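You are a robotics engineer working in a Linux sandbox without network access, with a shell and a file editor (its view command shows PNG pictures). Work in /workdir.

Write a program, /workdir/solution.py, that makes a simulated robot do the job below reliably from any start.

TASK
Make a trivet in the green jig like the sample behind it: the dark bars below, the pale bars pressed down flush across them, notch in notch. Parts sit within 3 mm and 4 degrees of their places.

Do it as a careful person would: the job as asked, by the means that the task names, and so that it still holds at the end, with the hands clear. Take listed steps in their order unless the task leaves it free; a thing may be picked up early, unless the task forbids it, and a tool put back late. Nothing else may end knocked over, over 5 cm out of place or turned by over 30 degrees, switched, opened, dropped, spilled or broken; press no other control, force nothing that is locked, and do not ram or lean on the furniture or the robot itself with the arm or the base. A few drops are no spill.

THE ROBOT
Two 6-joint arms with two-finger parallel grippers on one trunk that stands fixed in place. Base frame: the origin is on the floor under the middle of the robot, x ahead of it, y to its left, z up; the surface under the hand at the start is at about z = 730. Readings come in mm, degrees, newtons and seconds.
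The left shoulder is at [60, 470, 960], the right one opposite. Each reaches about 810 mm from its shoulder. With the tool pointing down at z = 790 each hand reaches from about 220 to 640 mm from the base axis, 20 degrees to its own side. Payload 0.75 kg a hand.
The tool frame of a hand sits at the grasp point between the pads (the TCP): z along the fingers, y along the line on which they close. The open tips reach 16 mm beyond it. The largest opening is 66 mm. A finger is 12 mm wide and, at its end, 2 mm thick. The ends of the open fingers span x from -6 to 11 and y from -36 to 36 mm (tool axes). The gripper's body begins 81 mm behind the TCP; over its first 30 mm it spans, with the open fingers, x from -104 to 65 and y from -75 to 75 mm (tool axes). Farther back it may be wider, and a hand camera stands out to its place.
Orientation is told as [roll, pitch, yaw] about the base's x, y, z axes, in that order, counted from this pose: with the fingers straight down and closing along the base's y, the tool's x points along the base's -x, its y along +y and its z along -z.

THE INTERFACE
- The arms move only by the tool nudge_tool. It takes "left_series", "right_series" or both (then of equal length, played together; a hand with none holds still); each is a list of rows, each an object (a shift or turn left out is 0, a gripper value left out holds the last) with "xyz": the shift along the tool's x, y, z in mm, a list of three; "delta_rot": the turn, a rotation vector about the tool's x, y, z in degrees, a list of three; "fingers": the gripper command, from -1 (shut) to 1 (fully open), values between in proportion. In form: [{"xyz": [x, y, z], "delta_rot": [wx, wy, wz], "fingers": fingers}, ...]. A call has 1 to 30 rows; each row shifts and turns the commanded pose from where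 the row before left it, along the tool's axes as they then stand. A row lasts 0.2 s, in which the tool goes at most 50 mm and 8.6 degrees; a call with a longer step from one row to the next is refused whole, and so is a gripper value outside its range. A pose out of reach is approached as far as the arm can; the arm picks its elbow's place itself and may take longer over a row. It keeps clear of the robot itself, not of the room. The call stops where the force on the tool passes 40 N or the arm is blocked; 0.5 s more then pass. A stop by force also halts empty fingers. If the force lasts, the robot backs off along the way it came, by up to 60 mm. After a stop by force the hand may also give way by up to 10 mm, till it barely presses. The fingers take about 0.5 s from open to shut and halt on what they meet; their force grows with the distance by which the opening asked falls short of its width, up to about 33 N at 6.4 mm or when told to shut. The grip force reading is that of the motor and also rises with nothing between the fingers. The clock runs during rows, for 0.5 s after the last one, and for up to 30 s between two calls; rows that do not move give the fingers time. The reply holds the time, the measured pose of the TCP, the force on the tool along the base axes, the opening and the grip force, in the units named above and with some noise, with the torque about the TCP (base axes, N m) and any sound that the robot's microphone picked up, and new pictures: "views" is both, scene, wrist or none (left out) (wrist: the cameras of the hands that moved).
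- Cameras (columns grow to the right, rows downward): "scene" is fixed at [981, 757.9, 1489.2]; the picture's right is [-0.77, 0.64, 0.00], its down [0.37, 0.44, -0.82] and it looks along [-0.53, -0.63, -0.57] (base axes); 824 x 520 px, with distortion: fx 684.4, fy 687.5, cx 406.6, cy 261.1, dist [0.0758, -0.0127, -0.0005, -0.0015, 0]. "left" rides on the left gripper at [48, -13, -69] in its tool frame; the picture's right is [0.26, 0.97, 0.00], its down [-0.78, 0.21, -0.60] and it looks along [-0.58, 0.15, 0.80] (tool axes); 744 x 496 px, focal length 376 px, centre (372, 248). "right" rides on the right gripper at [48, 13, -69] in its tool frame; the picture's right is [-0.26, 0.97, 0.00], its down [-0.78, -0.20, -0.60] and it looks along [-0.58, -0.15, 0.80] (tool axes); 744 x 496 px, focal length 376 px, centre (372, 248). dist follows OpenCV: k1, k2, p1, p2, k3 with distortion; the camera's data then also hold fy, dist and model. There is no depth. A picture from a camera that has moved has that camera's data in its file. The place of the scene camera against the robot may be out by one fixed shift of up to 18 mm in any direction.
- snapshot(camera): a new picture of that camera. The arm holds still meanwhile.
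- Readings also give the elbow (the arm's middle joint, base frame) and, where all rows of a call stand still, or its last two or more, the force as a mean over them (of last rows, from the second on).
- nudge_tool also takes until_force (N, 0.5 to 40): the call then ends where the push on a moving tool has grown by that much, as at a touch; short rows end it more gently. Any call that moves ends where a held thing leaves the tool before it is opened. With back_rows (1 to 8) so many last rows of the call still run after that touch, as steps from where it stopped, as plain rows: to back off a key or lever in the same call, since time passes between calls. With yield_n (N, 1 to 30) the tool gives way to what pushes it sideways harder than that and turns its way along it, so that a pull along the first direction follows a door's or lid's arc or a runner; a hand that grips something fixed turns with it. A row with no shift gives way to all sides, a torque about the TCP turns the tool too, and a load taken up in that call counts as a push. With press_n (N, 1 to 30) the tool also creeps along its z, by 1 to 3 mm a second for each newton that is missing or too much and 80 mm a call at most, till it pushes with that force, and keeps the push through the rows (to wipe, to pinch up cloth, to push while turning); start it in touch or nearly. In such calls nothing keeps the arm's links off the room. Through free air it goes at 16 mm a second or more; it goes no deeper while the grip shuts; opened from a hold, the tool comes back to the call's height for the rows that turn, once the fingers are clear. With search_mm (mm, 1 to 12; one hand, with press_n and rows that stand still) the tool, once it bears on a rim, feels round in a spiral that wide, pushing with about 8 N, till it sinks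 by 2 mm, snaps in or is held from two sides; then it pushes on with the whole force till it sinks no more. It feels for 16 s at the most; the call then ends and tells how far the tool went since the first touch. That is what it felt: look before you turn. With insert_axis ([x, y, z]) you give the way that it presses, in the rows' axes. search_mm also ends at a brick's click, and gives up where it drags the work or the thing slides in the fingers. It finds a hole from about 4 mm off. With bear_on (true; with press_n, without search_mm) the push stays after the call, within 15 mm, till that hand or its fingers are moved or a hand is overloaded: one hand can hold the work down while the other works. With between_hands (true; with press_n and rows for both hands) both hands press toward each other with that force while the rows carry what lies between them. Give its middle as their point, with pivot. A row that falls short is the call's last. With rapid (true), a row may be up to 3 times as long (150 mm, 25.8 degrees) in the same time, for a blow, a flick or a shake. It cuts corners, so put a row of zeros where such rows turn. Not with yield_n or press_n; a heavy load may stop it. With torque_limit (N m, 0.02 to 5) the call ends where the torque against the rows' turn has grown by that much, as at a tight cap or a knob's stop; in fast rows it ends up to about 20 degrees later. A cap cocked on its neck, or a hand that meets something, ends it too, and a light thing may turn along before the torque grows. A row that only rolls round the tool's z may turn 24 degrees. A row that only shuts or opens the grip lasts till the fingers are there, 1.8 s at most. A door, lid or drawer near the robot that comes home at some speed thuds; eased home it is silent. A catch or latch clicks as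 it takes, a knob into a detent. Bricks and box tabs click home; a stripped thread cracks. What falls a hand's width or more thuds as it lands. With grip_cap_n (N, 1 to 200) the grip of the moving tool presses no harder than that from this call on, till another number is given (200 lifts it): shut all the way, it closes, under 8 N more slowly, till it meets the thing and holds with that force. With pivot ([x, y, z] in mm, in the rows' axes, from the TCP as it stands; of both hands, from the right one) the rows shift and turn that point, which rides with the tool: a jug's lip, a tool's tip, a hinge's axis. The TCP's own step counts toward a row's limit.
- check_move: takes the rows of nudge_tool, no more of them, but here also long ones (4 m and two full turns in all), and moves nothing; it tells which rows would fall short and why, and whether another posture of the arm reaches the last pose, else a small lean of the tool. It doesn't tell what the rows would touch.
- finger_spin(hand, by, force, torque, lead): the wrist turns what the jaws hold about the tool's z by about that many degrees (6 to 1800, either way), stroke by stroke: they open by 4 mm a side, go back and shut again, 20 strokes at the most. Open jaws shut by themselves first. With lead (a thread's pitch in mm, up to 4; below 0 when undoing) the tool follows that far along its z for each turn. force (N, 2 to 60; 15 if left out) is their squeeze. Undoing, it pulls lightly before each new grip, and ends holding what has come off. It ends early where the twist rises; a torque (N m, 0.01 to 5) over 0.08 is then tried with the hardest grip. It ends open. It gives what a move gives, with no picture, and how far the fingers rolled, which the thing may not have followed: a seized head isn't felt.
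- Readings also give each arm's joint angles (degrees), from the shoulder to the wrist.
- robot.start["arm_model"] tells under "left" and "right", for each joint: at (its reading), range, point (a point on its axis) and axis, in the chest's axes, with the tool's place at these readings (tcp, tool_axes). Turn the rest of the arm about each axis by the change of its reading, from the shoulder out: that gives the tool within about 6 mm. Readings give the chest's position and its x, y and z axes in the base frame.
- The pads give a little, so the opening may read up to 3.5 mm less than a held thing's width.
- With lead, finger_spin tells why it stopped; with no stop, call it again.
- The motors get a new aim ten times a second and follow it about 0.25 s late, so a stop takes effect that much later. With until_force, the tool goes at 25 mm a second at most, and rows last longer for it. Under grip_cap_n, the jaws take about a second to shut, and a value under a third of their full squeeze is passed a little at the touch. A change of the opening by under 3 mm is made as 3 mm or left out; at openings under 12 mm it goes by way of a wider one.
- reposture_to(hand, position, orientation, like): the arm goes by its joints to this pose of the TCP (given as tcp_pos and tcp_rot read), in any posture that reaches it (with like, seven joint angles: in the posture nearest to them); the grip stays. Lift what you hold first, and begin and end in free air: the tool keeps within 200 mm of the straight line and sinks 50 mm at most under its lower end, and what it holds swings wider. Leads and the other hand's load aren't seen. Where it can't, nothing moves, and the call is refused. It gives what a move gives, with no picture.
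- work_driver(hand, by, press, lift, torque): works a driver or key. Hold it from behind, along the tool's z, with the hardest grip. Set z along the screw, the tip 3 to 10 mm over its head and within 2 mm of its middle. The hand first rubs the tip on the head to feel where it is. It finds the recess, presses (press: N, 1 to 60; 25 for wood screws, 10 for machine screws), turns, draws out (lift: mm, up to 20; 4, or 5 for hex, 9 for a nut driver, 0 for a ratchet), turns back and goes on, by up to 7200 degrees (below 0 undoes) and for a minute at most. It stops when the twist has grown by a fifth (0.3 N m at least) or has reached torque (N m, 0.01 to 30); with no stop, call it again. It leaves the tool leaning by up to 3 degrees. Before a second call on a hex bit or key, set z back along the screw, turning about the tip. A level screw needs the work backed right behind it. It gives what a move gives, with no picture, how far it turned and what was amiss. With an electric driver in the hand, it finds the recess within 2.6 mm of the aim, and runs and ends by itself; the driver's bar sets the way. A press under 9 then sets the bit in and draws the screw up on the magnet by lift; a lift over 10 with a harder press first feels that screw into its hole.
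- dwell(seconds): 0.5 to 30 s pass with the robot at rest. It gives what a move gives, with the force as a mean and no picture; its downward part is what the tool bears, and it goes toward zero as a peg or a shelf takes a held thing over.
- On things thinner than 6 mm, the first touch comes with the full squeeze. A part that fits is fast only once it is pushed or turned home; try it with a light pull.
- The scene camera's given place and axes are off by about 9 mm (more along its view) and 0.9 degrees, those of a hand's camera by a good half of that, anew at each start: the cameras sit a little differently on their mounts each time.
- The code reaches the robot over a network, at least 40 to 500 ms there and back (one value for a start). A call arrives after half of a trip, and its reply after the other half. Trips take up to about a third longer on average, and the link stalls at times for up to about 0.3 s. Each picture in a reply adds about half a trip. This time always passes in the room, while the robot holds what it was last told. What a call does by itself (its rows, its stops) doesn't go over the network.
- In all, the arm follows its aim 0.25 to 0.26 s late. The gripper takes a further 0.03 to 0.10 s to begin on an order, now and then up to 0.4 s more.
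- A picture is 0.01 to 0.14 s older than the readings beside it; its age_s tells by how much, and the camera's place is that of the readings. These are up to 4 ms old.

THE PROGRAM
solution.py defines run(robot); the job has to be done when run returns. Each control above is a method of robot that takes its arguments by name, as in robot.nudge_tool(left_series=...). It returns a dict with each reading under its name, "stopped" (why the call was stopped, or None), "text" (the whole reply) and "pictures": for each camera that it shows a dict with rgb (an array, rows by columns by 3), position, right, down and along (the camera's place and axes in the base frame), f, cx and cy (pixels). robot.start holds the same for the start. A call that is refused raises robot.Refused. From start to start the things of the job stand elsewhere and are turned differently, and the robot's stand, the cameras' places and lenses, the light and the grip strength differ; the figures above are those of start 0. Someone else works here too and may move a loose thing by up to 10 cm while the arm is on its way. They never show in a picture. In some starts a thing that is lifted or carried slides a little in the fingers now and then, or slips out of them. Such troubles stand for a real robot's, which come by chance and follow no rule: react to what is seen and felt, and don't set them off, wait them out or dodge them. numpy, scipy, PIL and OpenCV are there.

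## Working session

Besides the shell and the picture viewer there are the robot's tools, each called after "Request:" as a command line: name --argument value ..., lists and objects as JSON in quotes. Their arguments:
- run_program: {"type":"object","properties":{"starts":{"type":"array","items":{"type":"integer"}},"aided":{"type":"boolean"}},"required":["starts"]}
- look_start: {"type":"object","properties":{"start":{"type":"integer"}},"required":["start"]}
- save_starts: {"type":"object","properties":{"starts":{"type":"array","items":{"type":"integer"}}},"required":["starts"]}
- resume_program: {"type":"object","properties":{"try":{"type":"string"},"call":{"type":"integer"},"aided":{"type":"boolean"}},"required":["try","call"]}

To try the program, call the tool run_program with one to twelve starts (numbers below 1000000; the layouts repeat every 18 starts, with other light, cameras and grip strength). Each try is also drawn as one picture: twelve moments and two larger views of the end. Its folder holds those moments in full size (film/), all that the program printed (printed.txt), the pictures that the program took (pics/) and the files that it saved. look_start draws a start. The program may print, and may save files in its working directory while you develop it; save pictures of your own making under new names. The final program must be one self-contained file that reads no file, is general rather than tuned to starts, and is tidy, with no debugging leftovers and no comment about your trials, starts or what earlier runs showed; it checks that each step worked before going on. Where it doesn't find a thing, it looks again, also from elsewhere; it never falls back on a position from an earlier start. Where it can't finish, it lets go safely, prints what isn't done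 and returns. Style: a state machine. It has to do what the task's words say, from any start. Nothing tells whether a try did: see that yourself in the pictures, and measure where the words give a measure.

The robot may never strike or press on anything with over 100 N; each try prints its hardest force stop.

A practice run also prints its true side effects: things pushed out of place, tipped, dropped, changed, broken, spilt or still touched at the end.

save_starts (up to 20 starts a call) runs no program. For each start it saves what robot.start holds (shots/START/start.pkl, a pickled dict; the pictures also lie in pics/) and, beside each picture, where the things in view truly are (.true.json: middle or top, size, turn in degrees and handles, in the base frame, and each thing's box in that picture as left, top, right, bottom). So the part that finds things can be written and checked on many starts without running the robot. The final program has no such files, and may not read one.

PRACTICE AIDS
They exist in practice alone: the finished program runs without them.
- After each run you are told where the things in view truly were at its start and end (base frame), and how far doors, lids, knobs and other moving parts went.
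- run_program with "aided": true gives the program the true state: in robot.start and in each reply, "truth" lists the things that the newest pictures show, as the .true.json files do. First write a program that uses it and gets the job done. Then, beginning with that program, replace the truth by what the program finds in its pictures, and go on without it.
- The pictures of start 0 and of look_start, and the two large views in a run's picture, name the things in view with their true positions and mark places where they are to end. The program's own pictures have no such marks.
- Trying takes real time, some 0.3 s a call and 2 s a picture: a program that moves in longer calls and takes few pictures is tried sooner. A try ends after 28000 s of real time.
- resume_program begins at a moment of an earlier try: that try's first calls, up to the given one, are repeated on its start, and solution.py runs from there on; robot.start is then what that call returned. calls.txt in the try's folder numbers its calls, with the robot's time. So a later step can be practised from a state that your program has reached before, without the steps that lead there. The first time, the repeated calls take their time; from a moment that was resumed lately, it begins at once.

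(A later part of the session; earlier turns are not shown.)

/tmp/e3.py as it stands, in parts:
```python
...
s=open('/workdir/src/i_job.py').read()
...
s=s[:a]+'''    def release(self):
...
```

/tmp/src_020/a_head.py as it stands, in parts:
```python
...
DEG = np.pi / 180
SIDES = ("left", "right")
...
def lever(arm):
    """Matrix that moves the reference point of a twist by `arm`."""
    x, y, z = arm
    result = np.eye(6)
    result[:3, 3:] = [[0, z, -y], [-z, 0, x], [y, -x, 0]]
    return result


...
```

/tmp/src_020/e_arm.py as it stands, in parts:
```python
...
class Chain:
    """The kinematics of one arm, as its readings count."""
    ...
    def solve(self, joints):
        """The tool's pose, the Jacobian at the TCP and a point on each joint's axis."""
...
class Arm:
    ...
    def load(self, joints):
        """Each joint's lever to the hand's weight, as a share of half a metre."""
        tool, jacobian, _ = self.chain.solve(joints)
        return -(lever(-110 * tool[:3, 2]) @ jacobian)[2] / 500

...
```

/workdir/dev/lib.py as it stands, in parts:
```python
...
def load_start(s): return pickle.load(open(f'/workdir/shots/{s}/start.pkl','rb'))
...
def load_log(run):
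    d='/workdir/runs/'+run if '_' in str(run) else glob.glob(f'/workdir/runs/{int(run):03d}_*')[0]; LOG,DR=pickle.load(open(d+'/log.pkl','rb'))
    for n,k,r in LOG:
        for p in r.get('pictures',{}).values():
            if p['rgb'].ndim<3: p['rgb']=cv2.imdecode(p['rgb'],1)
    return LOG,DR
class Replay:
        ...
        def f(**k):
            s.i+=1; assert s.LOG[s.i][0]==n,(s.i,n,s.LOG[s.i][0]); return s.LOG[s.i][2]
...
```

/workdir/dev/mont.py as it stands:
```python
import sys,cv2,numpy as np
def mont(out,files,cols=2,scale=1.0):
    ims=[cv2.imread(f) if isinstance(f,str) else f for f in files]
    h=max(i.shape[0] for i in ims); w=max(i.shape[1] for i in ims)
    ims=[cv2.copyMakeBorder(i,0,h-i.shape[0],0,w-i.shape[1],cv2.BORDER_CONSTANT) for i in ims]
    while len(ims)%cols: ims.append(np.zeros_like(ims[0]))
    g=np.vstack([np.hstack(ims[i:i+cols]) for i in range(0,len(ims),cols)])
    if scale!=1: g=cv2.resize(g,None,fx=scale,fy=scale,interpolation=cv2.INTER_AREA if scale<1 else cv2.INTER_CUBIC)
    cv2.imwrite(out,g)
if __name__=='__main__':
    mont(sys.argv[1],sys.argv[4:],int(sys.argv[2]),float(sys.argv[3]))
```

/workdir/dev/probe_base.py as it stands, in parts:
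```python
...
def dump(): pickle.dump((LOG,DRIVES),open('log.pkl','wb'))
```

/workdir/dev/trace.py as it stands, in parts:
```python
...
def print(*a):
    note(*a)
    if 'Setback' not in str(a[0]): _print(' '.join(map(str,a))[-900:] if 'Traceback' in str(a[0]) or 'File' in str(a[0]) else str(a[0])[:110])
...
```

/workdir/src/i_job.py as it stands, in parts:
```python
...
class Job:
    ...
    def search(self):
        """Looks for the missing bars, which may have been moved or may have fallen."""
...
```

View /workdir/pics/m.png

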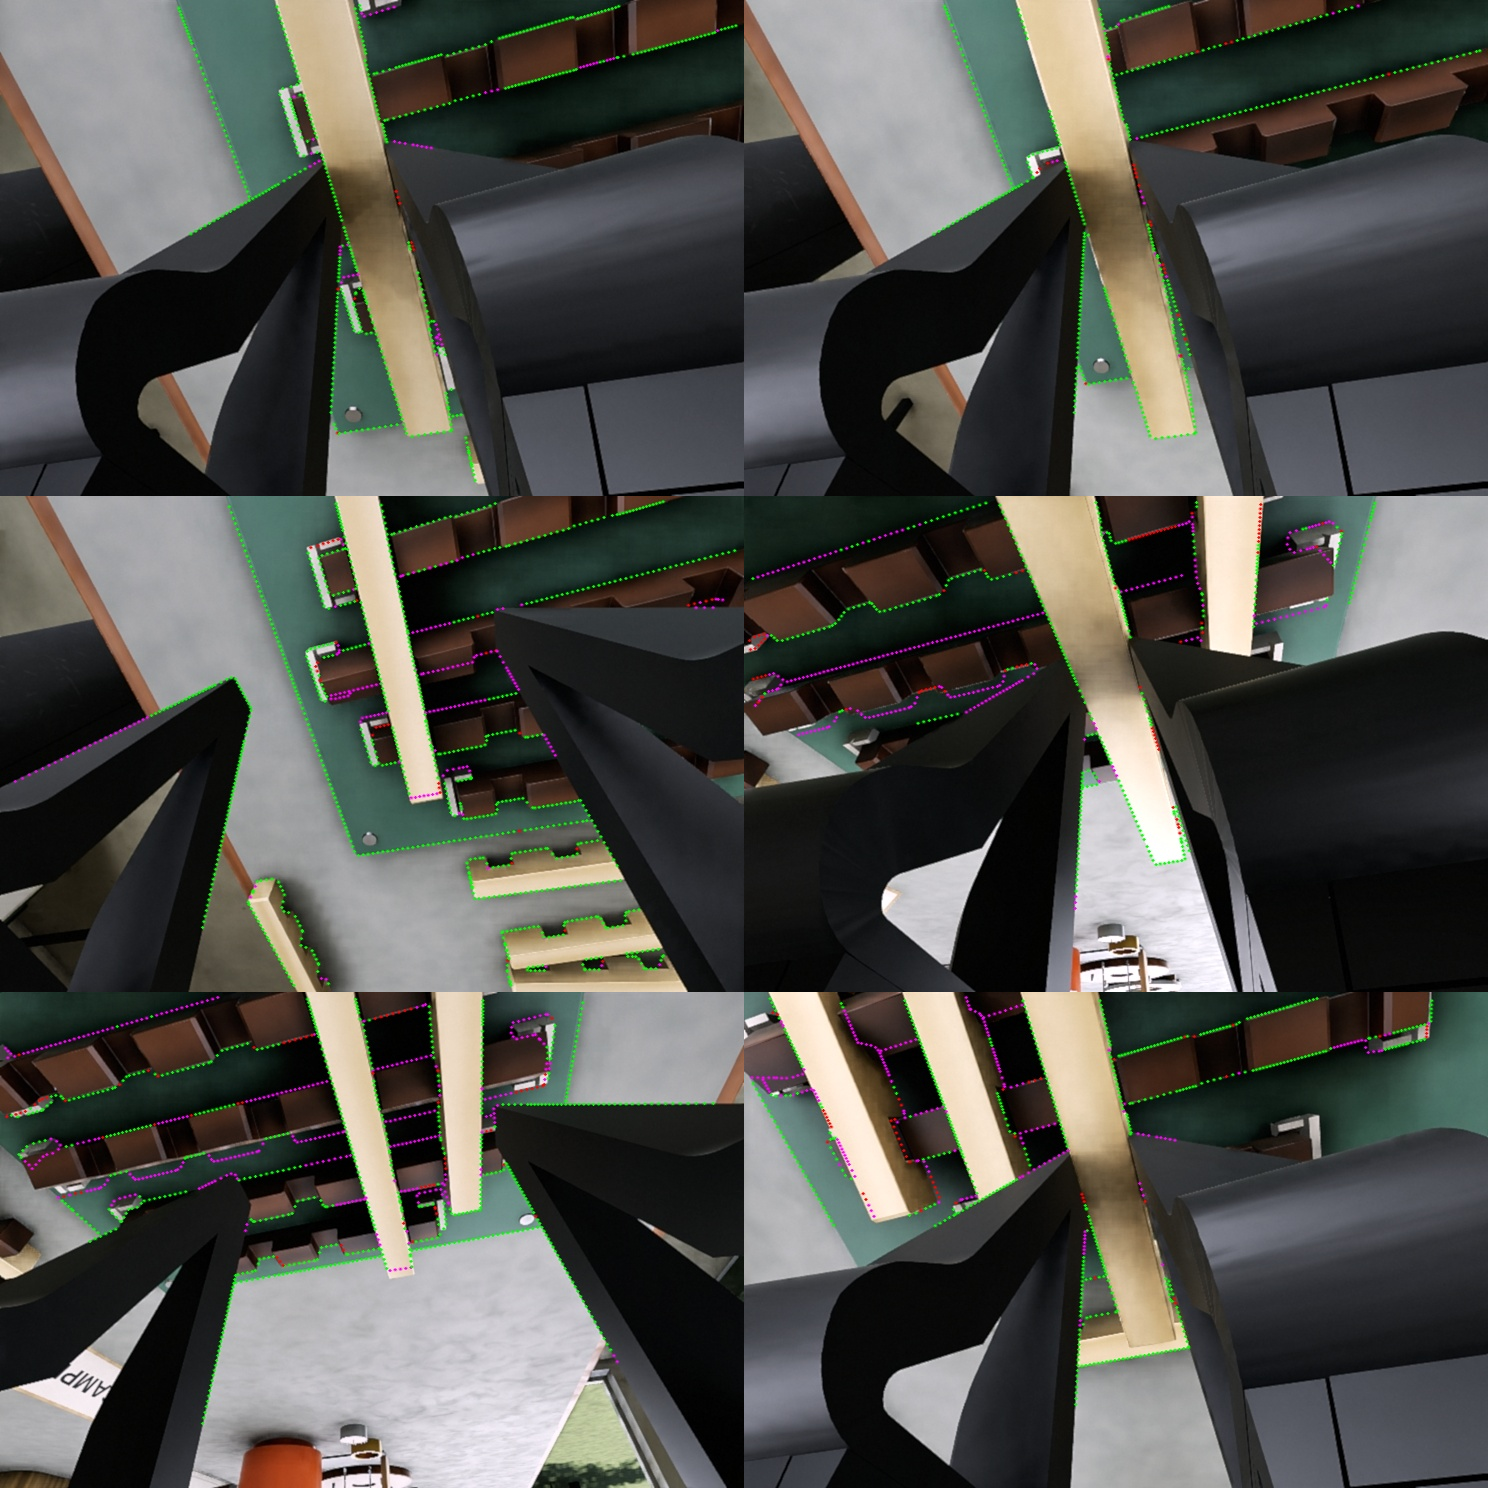

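```bash
cd /workdir; cat > dev/fr_prep.py <<'E'
from lib import *
import os
out={}
for d in sorted(glob.glob('/workdir/runs/01[3479]_*')+glob.glob('/workdir/runs/02[0-9]_*')):
    if os.path.exists(d+'/log.pkl'): out[d.split('/')[-1]]=pickle.load(open(d+'/log.pkl','rb'))[1]
pickle.dump(out,open('/tmp/drives.pkl','wb')); print(len(out))
E
dev/py dev/fr_prep.py; cat > dev/fr1.py <<'E'
from lib import *
D=pickle.load(open('/tmp/drives.pkl','rb')); rows=[]
for run,dr in D.items():
    for side in SIDES:
        X=[d for d in dr if d[0]==side]
        start,tgt,aim,end=(np.array([d[i] for d in X])/DEG for i in (1,2,4,5)); learn=np.array([d[7] for d in X]); still=np.array([np.ones(6,bool)*d[3] for d in X])
        F=[]
        for j in range(6):
            mv=end[:,j]-start[:,j]; ok=(np.abs(mv)>0.15)&learn; s=np.sign(mv); r=end[:,j]-aim[:,j]
            idx=np.flatnonzero(ok); f=[]
            for a,b in zip(idx,idx[1:]):
                if s[a]!=s[b] and np.abs(end[a]-end[b]).max()<8: f.append(-(r[b]-r[a])/(s[b]-s[a]))
            F.append(np.median(f) if len(f)>3 else np.nan)
        rows.append(F)
        if '215' in run or '206' in run or '207' in run or '201' in run or '227' in run or '208' in run: print(run,side,np.array(F))
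rows=np.array(rows)
for q in (0,5,25,50,75,95,100): print(q,np.nanpercentile(rows,q,0))
E
dev/py dev/fr1.py
```

```text
72
020_start201 left [ 0.07  1.3   0.44 -0.19 -0.   -0.14]
020_start201 right [ 0.1   1.18  0.4  -0.04  0.12 -0.1 ]
020_start206 left [ 0.08  1.22  0.3  -0.05 -0.11 -0.1 ]
020_start206 right [ 0.13  1.24  0.36  0.    0.11 -0.07]
020_start207 left [  nan  1.22  0.51  0.12 -0.11 -0.1 ]
020_start207 right [ 0.1   1.28  0.43  0.06  0.01 -0.06]
020_start208 left [ 0.07  1.21  0.25  0.03 -0.03 -0.11]
020_start208 right [ 0.12  1.41  0.35 -0.09  0.06 -0.1 ]
021_start215 left [ 0.09  1.36  0.3  -0.07 -0.07 -0.1 ]
021_start215 right [ 0.06  1.36  0.3  -0.09 -0.06 -0.1 ]
021_start227 left [ 0.07  1.32  0.38 -0.15 -0.1  -0.1 ]
021_start227 right [ 0.09  1.28  0.32 -0.03 -0.1  -0.07]
0 [ 0.05  1.11  0.13 -0.21 -0.16 -0.24]
5 [ 0.06  1.15  0.26 -0.14 -0.12 -0.15]
25 [ 0.07  1.23  0.32 -0.09 -0.1  -0.1 ]
50 [ 0.09  1.28  0.37 -0.05 -0.06 -0.1 ]
75 [ 0.1   1.35  0.41  0.01  0.03 -0.07]
95 [0.13 1.4  0.46 0.08 0.16 0.02]
100 [0.15 1.47 0.51 0.13 0.32 0.08]
```

```bash
cd /workdir; cat > dev/t215.py <<'E'
from lib import *
LOG,DR=load_log('021_start215')
for i in range(204,235):
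    r=LOG[i][2]; q=np.array(r['right_joint angles'])[Chain.JOINTS]
    print(i,q,np.array(r['right_tcp_pos']),np.array(r['right_contact_force']),end=' ')
    for d in DR:
        if d[0]=='right' and np.abs(d[5]/DEG-q).max()<0.11 and np.abs(d[1]/DEG-np.array(LOG[i-1][2]['right_joint angles'])[Chain.JOINTS]).max()<0.11:
            print('tgt',d[2][:3]/DEG,'aim',d[4][:3]/DEG,'droop',d[6][:3]/DEG,(np.ones(6)*d[3])[:3],end=''); break
    print()
E
dev/py dev/t215.py
```

```text
204 [ 51.3  59.1  43.8   6.3  62.1 137.1] [440.3  35.  803.6] [-11.  -13.6   1. ] tgt [51.26 59.64 43.81] aim [51.1  59.95 43.46] droop [0.05 0.35 0.12] [0. 0. 0.]
205 [ 51.2  61.2  42.    6.3  62.9 137.1] [440.3  34.6 791.2] [-0.9 -1.6  1.7] tgt [51.24 60.37 43.57] aim [51.07 61.12 43.21] droop [ 0.04  1.04 -1.21] [0. 0. 0.]
206 [ 51.2  61.2  42.6   6.3  62.6 137.1] [439.6  32.9 787.1] [-2.1 -1.8  1.7] tgt [51.22 61.58 42.2 ] aim [51.07 61.65 43.66] droop [ 0.04  0.87 -0.85] [1. 0. 0.]
207 [ 51.2  62.3  42.2   6.2  62.4 137.1] [439.4  32.6 777.9] [0.1 0.4 2.6] tgt [51.24 62.65 41.72] aim [51.33 62.88 42.32] droop [ 0.04  0.87 -0.85] [0. 0. 0.]
208 [ 51.2  62.9  42.1   6.3  62.1 137.1] [438.7  32.4 771.9] [ -7.2 -11.1   2.7] tgt [51.27 63.55 41.27] aim [51.36 63.78 41.87] droop [ 0.04  0.87 -0.85] [0. 0. 0.]
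209 [ 51.3  62.9  42.2   5.9  61.8 137.3] [438.7  32.7 771.5] [ 8.3  9.9 12.6] 
210 [ 51.4  62.8  42.5   5.8  61.6 137.3] [438.6  32.7 771.6] [-3.9 -3.2 11.4] tgt [51.37 62.93 42.39] aim [51.24 64.41 43.49] droop [ 0.04  0.87 -0.85] [1. 1. 0.]
211 [ 51.4  62.8  42.5   5.8  61.7 137.3] [438.6  32.6 771.6] [ 7.3 11.1 12.5] 
212 [ 51.4  62.7  42.5   5.7  61.5 137.2] [438.9  32.9 771.8] [-6.2 -6.8  8.2] tgt [51.43 62.79 42.03] aim [51.24 63.92 42.63] droop [ 0.04  0.87 -0.85] [1. 1. 0.]
213 [ 51.4  63.1  41.7   5.8  62.1 137.2] [439.2  32.8 771.7] [ -9.  -10.7   9.7] 
214 [ 51.3  62.5  42.8   5.2  62.6 137.3] [438.6  27.7 772.4] [12.6 14.5 -5.2] tgt [51.41 61.95 43.1 ] aim [51.5  59.99 44.2 ] droop [ 0.04  0.87 -0.85] [0. 0. 0.]
215 [ 51.2  61.9  44.    5.4  61.5 137.1] [438.8  27.3 771.7] [-4.7 -7.7 12.2] 
216 [ 51.2  62.   44.4   5.3  60.8 137. ] [438.7  27.7 769.7] [-0.3 -1.8 17.4] 
217 [ 51.1  57.9  43.9   4.7  66.4 137.9] [437.2  22.5 812.7] [ 0.5 -0.6 -5.9] tgt [51.26 58.08 42.61] aim [51.35 56.12 43.21] droop [ 0.04  0.87 -0.85] [0. 0. 0.]
218 [ 51.5  60.3  37.8   5.   70.1 139. ] [438.3  31.2 819.6] [-11.6 -14.6   1. ] tgt [51.5  61.1  36.02] aim [51.59 61.33 36.62] droop [0.02 0.2  0.68] [0. 0. 0.]
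219 [ 51.4  60.   41.9   5.3  65.2 137.8] [438.4  31.6 802.9] [12.5 16.8 -3.5] tgt [51.45 59.29 42.52] aim [51.3  57.99 42.1 ] droop [0.02 0.8  0.12] [0. 0. 0.]
220 [ 51.4  60.5  41.8   5.3  64.  137.9] [441.   33.2 798.8] [ -9.8 -12.    1.2] tgt [51.44 60.94 41.57] aim [51.29 61.24 41.2 ] droop [-0.01  0.42  0.23] [0. 0. 0.]
221 [ 51.3  61.4  41.6   5.2  63.8 137.7] [440.5  32.  790.2] [-5.3 -6.   1.5] tgt [51.41 61.64 41.53] aim [51.29 62.32 41.05] droop [-0.01  0.2   0.3 ] [1. 0. 0.]
222 [ 51.6  62.8  40.5   5.1  64.2 138. ] [438.5  32.5 780.4] [ -8.4 -10.3   1.1] tgt [51.44 62.33 41.2 ] aim [51.58 63.22 40.65] droop [ 0.1   0.62 -0.27] [0. 0. 0.]
223 [ 51.4  62.8  40.6   5.2  64.2 137.8] [439.6  31.7 780.3] [-7.2 -9.   2.3] tgt [51.47 62.82 40.54] aim [51.24 63.22 40.65] droop [ 0.05  0.62 -0.27] [0. 1. 1.]
224 [ 51.4  63.6  40.1   5.4  64.2 137.8] [439.   32.2 774.2] [-10.7 -13.8   1.5] tgt [51.45 63.78 39.9 ] aim [51.52 64.26 39.92] droop [ 0.05  0.62 -0.27] [0. 0. 0.]
225 [ 51.4  64.2  39.8   5.5  64.  137.9] [439.1  32.5 770.4] [ -9.1 -10.    5.3] tgt [51.39 64.81 39.2 ] aim [51.21 65.29 39.21] droop [ 0.05  0.62 -0.27] [0. 0. 0.]
226 [ 51.5  64.4  39.6   5.2  63.8 137.8] [439.3  33.3 769. ] [ 3.3  6.8 10.7] 
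227 [ 51.5  63.6  40.7   5.2  63.4 137.7] [438.7  32.  771.5] [ 8.6 13.8 -4.4] tgt [51.46 63.32 40.82] aim [51.28 61.6  41.34] droop [ 0.05  0.62 -0.27] [0. 0. 0.]
228 [ 51.5  63.5  40.8   5.2  63.4 137.7] [438.8  31.7 771.9] [12.5 15.4 -4.2] tgt [51.49 63.61 40.91] aim [51.3  61.6  41.42] droop [ 0.06  0.62 -0.32] [0. 1. 0.]
229 [ 51.5  63.9  40.4   5.3  63.4 137.6] [438.8  32.5 769.9] [-10.2 -10.8   2.9] tgt [51.49 64.15 40.52] aim [51.3  64.63 40.59] droop [ 0.06  0.62 -0.32] [1. 0. 0.]
230 [ 51.6  63.8  40.8   5.3  62.8 137.5] [438.5  33.  769.2] [-3.9 -3.3  9.8] 
231 [ 51.6  64.1  40.3   5.2  63.2 137.6] [438.8  33.3 769.1] [-9.2 -9.3  8.3] tgt [51.49 63.8  40.62] aim [51.31 65.29 40.7 ] droop [ 0.06  0.62 -0.32] [0. 1. 0.]
232 [ 51.7  64.9  38.9   4.9  64.  138. ] [438.9  34.  767.1] [-9.2 -8.4  8.9] 
233 [ 51.7  65.3  38.6   4.9  64.  138. ] [438.6  34.4 765. ] [ 5.3  9.9 12. ] 
234 [ 51.7  65.5  38.1   4.8  64.5 138.1] [438.6  34.5 765.1] [-4.1 -4.1 -1. ] 
```

```bash
cd /workdir; cat > dev/fr2.py <<'E'
from lib import *
D=pickle.load(open('/tmp/drives.pkl','rb')); st=load_start(0); CH={s:Chain(st,s) for s in SIDES}
S=[]
for run,dr in D.items():
    for side in SIDES:
        X=[d for d in dr if d[0]==side]
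        if len(X)<20: continue
        start,tgt,aim,end=(np.array([d[i] for d in X])/DEG for i in (1,2,4,5)); learn=np.array([d[7] for d in X]); still=np.array([np.ones(6,bool)*d[3] for d in X])>0
        load=[]
        for q in end:
            tool,J,P=CH[side].solve(q*DEG); load.append(np.r_[-(lever(-110*tool[:3,2])@J)[2]/500,np.sin(q[1]*DEG),np.sin((q[1]+q[2])*DEG)])
        S.append((run,side,start,tgt,aim,end,learn,still,np.array(load)))
pickle.dump(S,open('/tmp/drives2.pkl','wb'))
for j in (0,1,2):
    for g in (0.85,0.6,0.4,0.25,0.1):
        for F in ([0.1,0.13],[1.0,1.1,1.25],[0.25,0.37])[j]:
            E=[]
            for run,side,start,tgt,aim,end,learn,still,load in S:
                d=[0,0.7,0][j]; mv=end-start
                for k in range(len(end)):
                    if still[k,j] or not learn[k] or abs(mv[k,j])<0.12: continue
                    e=end[k,j]-aim[k,j]-(d-np.sign(tgt[k,j]-start[k,j])*F)
                    fine=np.abs(mv[k]).max()<5
                    if fine: E.append(e)
                    d+=(g if fine else 0.85)*e
            E=np.abs(E); print(j,g,F,len(E),'rms %.3f'%np.sqrt(np.mean(E**2)),np.percentile(E,[50,90,99]))
E
dev/py dev/fr2.py
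```

```text
0 0.85 0.1 2157 rms 0.104 [0.06 0.16 0.31]
0 0.85 0.13 2157 rms 0.112 [0.08 0.17 0.31]
0 0.6 0.1 2157 rms 0.104 [0.06 0.16 0.31]
0 0.6 0.13 2157 rms 0.110 [0.07 0.17 0.31]
0 0.4 0.1 2157 rms 0.106 [0.06 0.17 0.31]
0 0.4 0.13 2157 rms 0.110 [0.07 0.17 0.31]
0 0.25 0.1 2157 rms 0.109 [0.07 0.17 0.32]
0 0.25 0.13 2157 rms 0.111 [0.07 0.17 0.31]
0 0.1 0.1 2157 rms 0.112 [0.07 0.18 0.33]
0 0.1 0.13 2157 rms 0.114 [0.07 0.18 0.32]
1 0.85 1.0 8046 rms 0.313 [0.15 0.49 1.05]
1 0.85 1.1 8046 rms 0.280 [0.14 0.44 0.91]
1 0.85 1.25 8046 rms 0.251 [0.14 0.39 0.75]
1 0.6 1.0 8046 rms 0.316 [0.15 0.49 1.05]
1 0.6 1.1 8046 rms 0.281 [0.14 0.44 0.91]
1 0.6 1.25 8046 rms 0.249 [0.13 0.39 0.76]
1 0.4 1.0 8046 rms 0.331 [0.16 0.53 1.06]
1 0.4 1.1 8046 rms 0.291 [0.15 0.46 0.93]
1 0.4 1.25 8046 rms 0.255 [0.14 0.39 0.77]
1 0.25 1.0 8046 rms 0.352 [0.17 0.59 1.1 ]
1 0.25 1.1 8046 rms 0.307 [0.16 0.49 0.96]
1 0.25 1.25 8046 rms 0.266 [0.14 0.41 0.8 ]
1 0.1 1.0 8046 rms 0.385 [0.19 0.67 1.14]
1 0.1 1.1 8046 rms 0.333 [0.17 0.55 1.01]
1 0.1 1.25 8046 rms 0.284 [0.16 0.45 0.88]
2 0.85 0.25 7550 rms 0.445 [0.26 0.71 1.36]
2 0.85 0.37 7550 rms 0.408 [0.23 0.65 1.26]
2 0.6 0.25 7550 rms 0.442 [0.26 0.71 1.34]
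2 0.6 0.37 7550 rms 0.401 [0.23 0.64 1.27]
2 0.4 0.25 7550 rms 0.455 [0.28 0.73 1.37]
2 0.4 0.37 7550 rms 0.408 [0.23 0.65 1.28]
2 0.25 0.25 7550 rms 0.477 [0.3  0.76 1.38]
2 0.25 0.37 7550 rms 0.423 [0.24 0.67 1.31]
2 0.1 0.25 7550 rms 0.514 [0.34 0.81 1.49]
2 0.1 0.37 7550 rms 0.451 [0.26 0.72 1.41]
```

```bash
cd /workdir; cat > dev/fr3.py <<'E'
from lib import *
S=pickle.load(open('/tmp/drives2.pkl','rb')); st=load_start(0); CH={s:Chain(st,s) for s in SIDES}
R=[]
for n,(run,side,start,tgt,aim,end,learn,still,load) in enumerate(S):
    for k in range(1,len(end)):
        want=tgt[k]-start[k]
        if not learn[k] or np.abs(want).max()>5 or still[k,1] or still[k,2]: continue
        R.append(np.r_[n,want[1:3],(end-aim)[k,1:3],(aim[k]-aim[k-1])[1:3],(end-aim)[k-1,1:3],load[k,1:3],load[k,6:8],end[k,1:3],(end-tgt)[k,1:3],(aim-start)[k,1:3],(end-start)[k,1:3]])
R=np.array(R); print(R.shape); np.save('/tmp/R.npy',R)
import matplotlib
E
dev/py dev/fr3.py 2>&1 | tail -2; cat > dev/fr4.py <<'E'
from lib import *
R=np.load('/tmp/R.npy'); want,r,da,pr,load,sn,q,err,am,mv=(R[:,i:i+2] for i in range(1,21,2))
def plot(x,y,xl,yl,t,c=None):
    im=np.full((420,500,3),255,np.uint8); X=(x-xl[0])/(xl[1]-xl[0])*500; Y=420-(y-yl[0])/(yl[1]-yl[0])*420
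    for g in range(int(yl[0]),int(yl[1])+1): yy=int(420-(g-yl[0])/(yl[1]-yl[0])*420); cv2.line(im,(0,yy),(500,yy),(200,200,200) if g else (0,0,0))
    for g in range(int(xl[0]),int(xl[1])+1,1 if xl[1]-xl[0]<20 else 10): xx=int((g-xl[0])/(xl[1]-xl[0])*500); cv2.line(im,(xx,0),(xx,420),(200,200,200) if g else (0,0,0))
    for i,(a,b) in enumerate(zip(X,Y)): cv2.circle(im,(int(a),int(b)),1,(255,0,0) if c is None or c[i] else (0,0,255),-1)
    cv2.putText(im,t,(5,15),0,0.5,(0,0,0)); return im
a=np.hstack([plot(am[:,0],r[:,0],(-6,6),(-3,3),'r1 vs aim-start 1'),plot(am[:,1],r[:,1],(-6,6),(-3,3),'r2 vs aim-start 2 (blue: sh +)',want[:,0]>0),plot(q[:,1],r[:,1],(10,130),(-3,3),'r2 vs q2 (blue elbow +)',want[:,1]>0)])
b=np.hstack([plot(err[:,0],err[:,1],(-2,2),(-2,2),'err2 vs err1'),plot(mv[:,0],r[:,1],(-6,6),(-3,3),'r2 vs mv1 (blue elbow +)',want[:,1]>0),plot(r[:,0],r[:,1],(-3,3),(-3,3),'r2 vs r1 (blue elbow +)',want[:,1]>0)])
cv2.imwrite('pics/m.png',np.vstack([a,b]))
E
dev/py dev/fr4.py
```

```text
    import matplotlib
ModuleNotFoundError: No module named 'matplotlib'
```

View /workdir/pics/m.png

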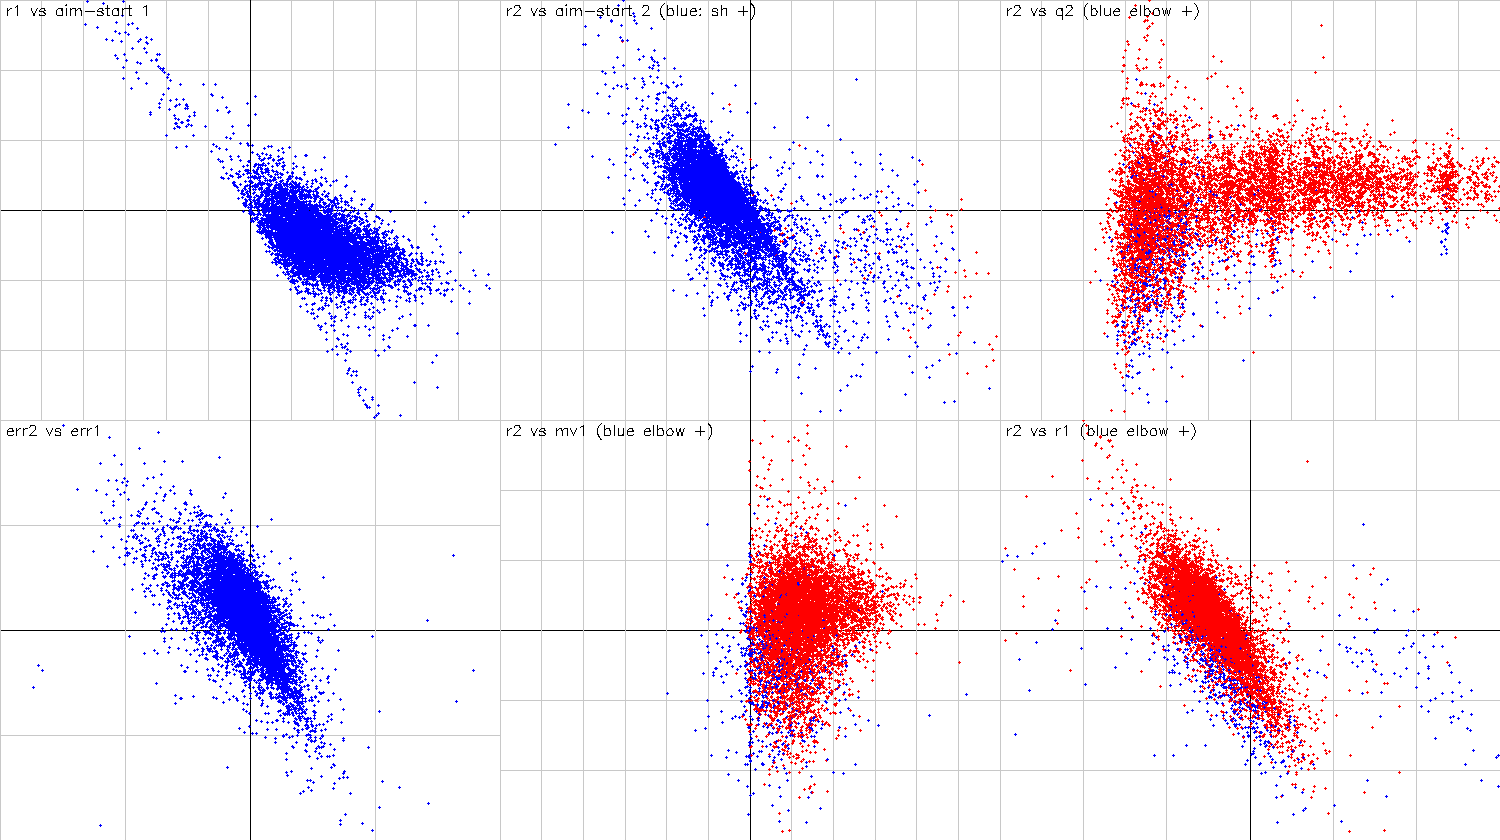

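```bash
cd /workdir; cat > dev/pi.py <<'E'
import glob,re,sys,collections
import numpy as np
N=collections.Counter(); first=[]
for d in sorted(sum((glob.glob(f'/workdir/runs/{r}_*') for r in sys.argv[1:]),[])):
    cur=None; seqs=[]
    for l in open(d+'/trace.txt'):
        if l.startswith('#'): cur=[l.split()[0]+l.split()[2][0]+l.split()[3][0]+l.split()[4],[]]; seqs.append(cur)
        m=re.match(r'\s+(creep|push|hover) #\d+ along (\S+) across (\S+)/(\S+) h (\S+)/(\S+)( F .* (\d+))?',l)
        if m and cur: cur[1].append((m[1],float(m[2]),(float(m[3])+float(m[4]))/2,(float(m[5])+float(m[6]))/2,m[8]))
        if 'Setback' in l and cur: cur[1].append(('FAIL',0,0,0,None))
    k=0
    for name,s in seqs:
        if not re.search(r'[lr]p\d',name) or not s: continue
        k+=1
        low=[e for e in s if e[3]<13.5 and e[4]!='0']; n=sum(e[4]=='5' for e in low); N[min(k,2),n]+=1
        if n>=3 or any(e[0]=='FAIL' for e in s) or max([abs(e[1]) for e in low]+[0])>3:
            print(d[-8:],k,name,' '.join(('FAIL' if e[0]=='FAIL' else f"{'P'+e[4]+':' if e[4] else ''}{e[1]:+.1f}@{e[3]:.0f}") for e in low))
print(sorted(N.items()))
E
python3 dev/pi.py 014 017 020 021 | cut -c1-260
```

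```text
start107 5 #508lp124 FAIL
start112 1 #212rp124 -0.0@9 P5:+0.5@9 +2.0@13 -1.6@9 P5:-1.2@9 -1.0@9 -0.7@9 -0.4@9 +1.2@9 P5:+1.3@9 -2.1@9 P5:-2.1@9 P10:-2.2@8 FAIL -0.1@9 P5:+3.5@5 P10:+4.0@4
start112 4 #354rp190 FAIL -0.1@7 P5:-0.2@1
start113 2 #225rp218 FAIL FAIL
start114 1 #203rp190 FAIL
start114 2 #231rp190 FAIL
start114 7 #386rp124 -1.1@12 -0.9@9 P5:-0.2@8 -0.8@9 -4.8@8 P5:-4.6@8 -3.3@8 P5:-3.0@8 -4.1@9 P5:-3.8@8 P10:-4.1@8
start116 2 #211rp190 -1.7@12 -1.0@13 -2.0@9 -1.9@9 P5:-1.5@9 -1.1@9 P5:-0.8@8 +0.9@6 P5:-0.9@1
start119 5 #332rp124 FAIL
start119 6 #407rp124 -0.2@12 +0.4@12 -0.5@11 +0.1@9 P5:-2.0@2 P10:-4.1@-2
start124 4 #316rp190 FAIL FAIL
start125 1 #202rp124 -3.1@8 -1.1@11 +0.1@6 P5:-0.4@0
start125 5 #351lp124 FAIL
start125 6 #374lp124 P4:+1.0@10 +1.2@11 +0.5@10 -0.0@8 P5:+1.6@3 P10:+3.0@1 FAIL
start131 5 #309rp124 FAIL
start133 5 #326rp124 FAIL
start134 4 #264rp190 -0.5@13 -0.3@10 P5:+0.1@8 -1.5@12 -2.0@12 FAIL -0.3@13 +0.0@6 P5:-0.6@1
start201 3 #277rp124 +0.5@8 P5:+0.6@7 +0.9@11 +0.5@11 -0.4@11 -0.4@8 P5:-0.2@8 +0.0@8 P5:+0.3@8 -1.6@12 -1.7@12 -1.9@12 -1.0@8 P5:-0.7@8 P10:-0.8@8 FAIL -1.4@12 -1.7@5 P5:-2.5@-0
start206 3 #230rp218 -1.4@9 P5:-1.5@8 -2.0@8 P5:-1.7@8 -2.0@8 P5:-1.6@8 -5.0@9 P5:-4.1@8 P10:-4.1@8 FAIL -0.2@8 P5:-1.5@0
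start206 5 #318rp124 P4:-4.8@11 -4.5@11 -2.6@11 +0.1@10 P5:+0.0@5 P10:-1.2@-1
start207 2 #229rp218 +0.3@13 +0.4@9 P5:+0.5@9 +0.6@9 +0.8@9 +0.7@9 +0.7@9 P5:+0.7@9 +0.7@9 P5:+0.7@9 -2.9@10 -2.9@9 -2.5@9 -2.2@9 P5:-2.0@9 P10:-2.0@8 FAIL -1.6@9 P5:-3.3@1
start208 1 #170rp124 FAIL -0.7@10 P5:-1.4@3 P10:-1.4@1
start213 5 #338rp124 P4:-6.3@11 -2.0@13 -1.1@13 +1.1@8 P5:+0.1@2
start215 1 #193rp124 -1.2@8 P5:-1.0@8 -1.0@8 P5:-1.1@8 -0.8@8 P5:-0.7@8 -6.1@9 P5:-6.6@8 P10:-6.2@6 FAIL -0.0@10 P5:+0.7@8 -0.6@11 -0.9@11 -0.2@9 P5:+0.4@8 +0.6@8 P5:+1.2@6 P10:+1.6@4
start215 5 #424lp124 +0.6@13 +0.4@11 P5:+3.4@1
start217 1 #225rp190 +0.3@8 P5:+0.3@8 +0.0@9 P5:-0.1@8 -0.1@8 P5:-0.3@0
start227 4 #329rp190 P4:-9.0@8 P5:-8.3@7 P10:-8.4@5 FAIL +0.1@11 P5:-0.4@5 P10:-1.1@1
start229 1 #177rp218 -3.1@10 -2.6@10 -2.5@9 -0.3@7 P5:-0.7@-0
start229 5 #324rp124 P4:-7.3@11 -3.7@12 -0.6@13 +1.1@6 P5:+0.1@1
start230 4 #302rp190 -0.4@10 -0.1@9 P5:+0.1@9 -2.8@8 P5:-3.5@3 P10:-3.5@0
start232 4 #299rp190 FAIL
start232 5 #311rp190 +1.3@9 P5:-0.5@7 P10:-1.0@5 FAIL
start233 1 #202rp124 FAIL
start233 2 #213rp124 FAIL
[((1, 0), 2), ((1, 1), 38), ((1, 2), 5), ((1, 3), 1), ((1, 5), 1), ((1, 7), 1), ((2, 0), 10), ((2, 1), 181), ((2, 2), 11), ((2, 3), 1), ((2, 4), 1), ((2, 5), 3)]
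```

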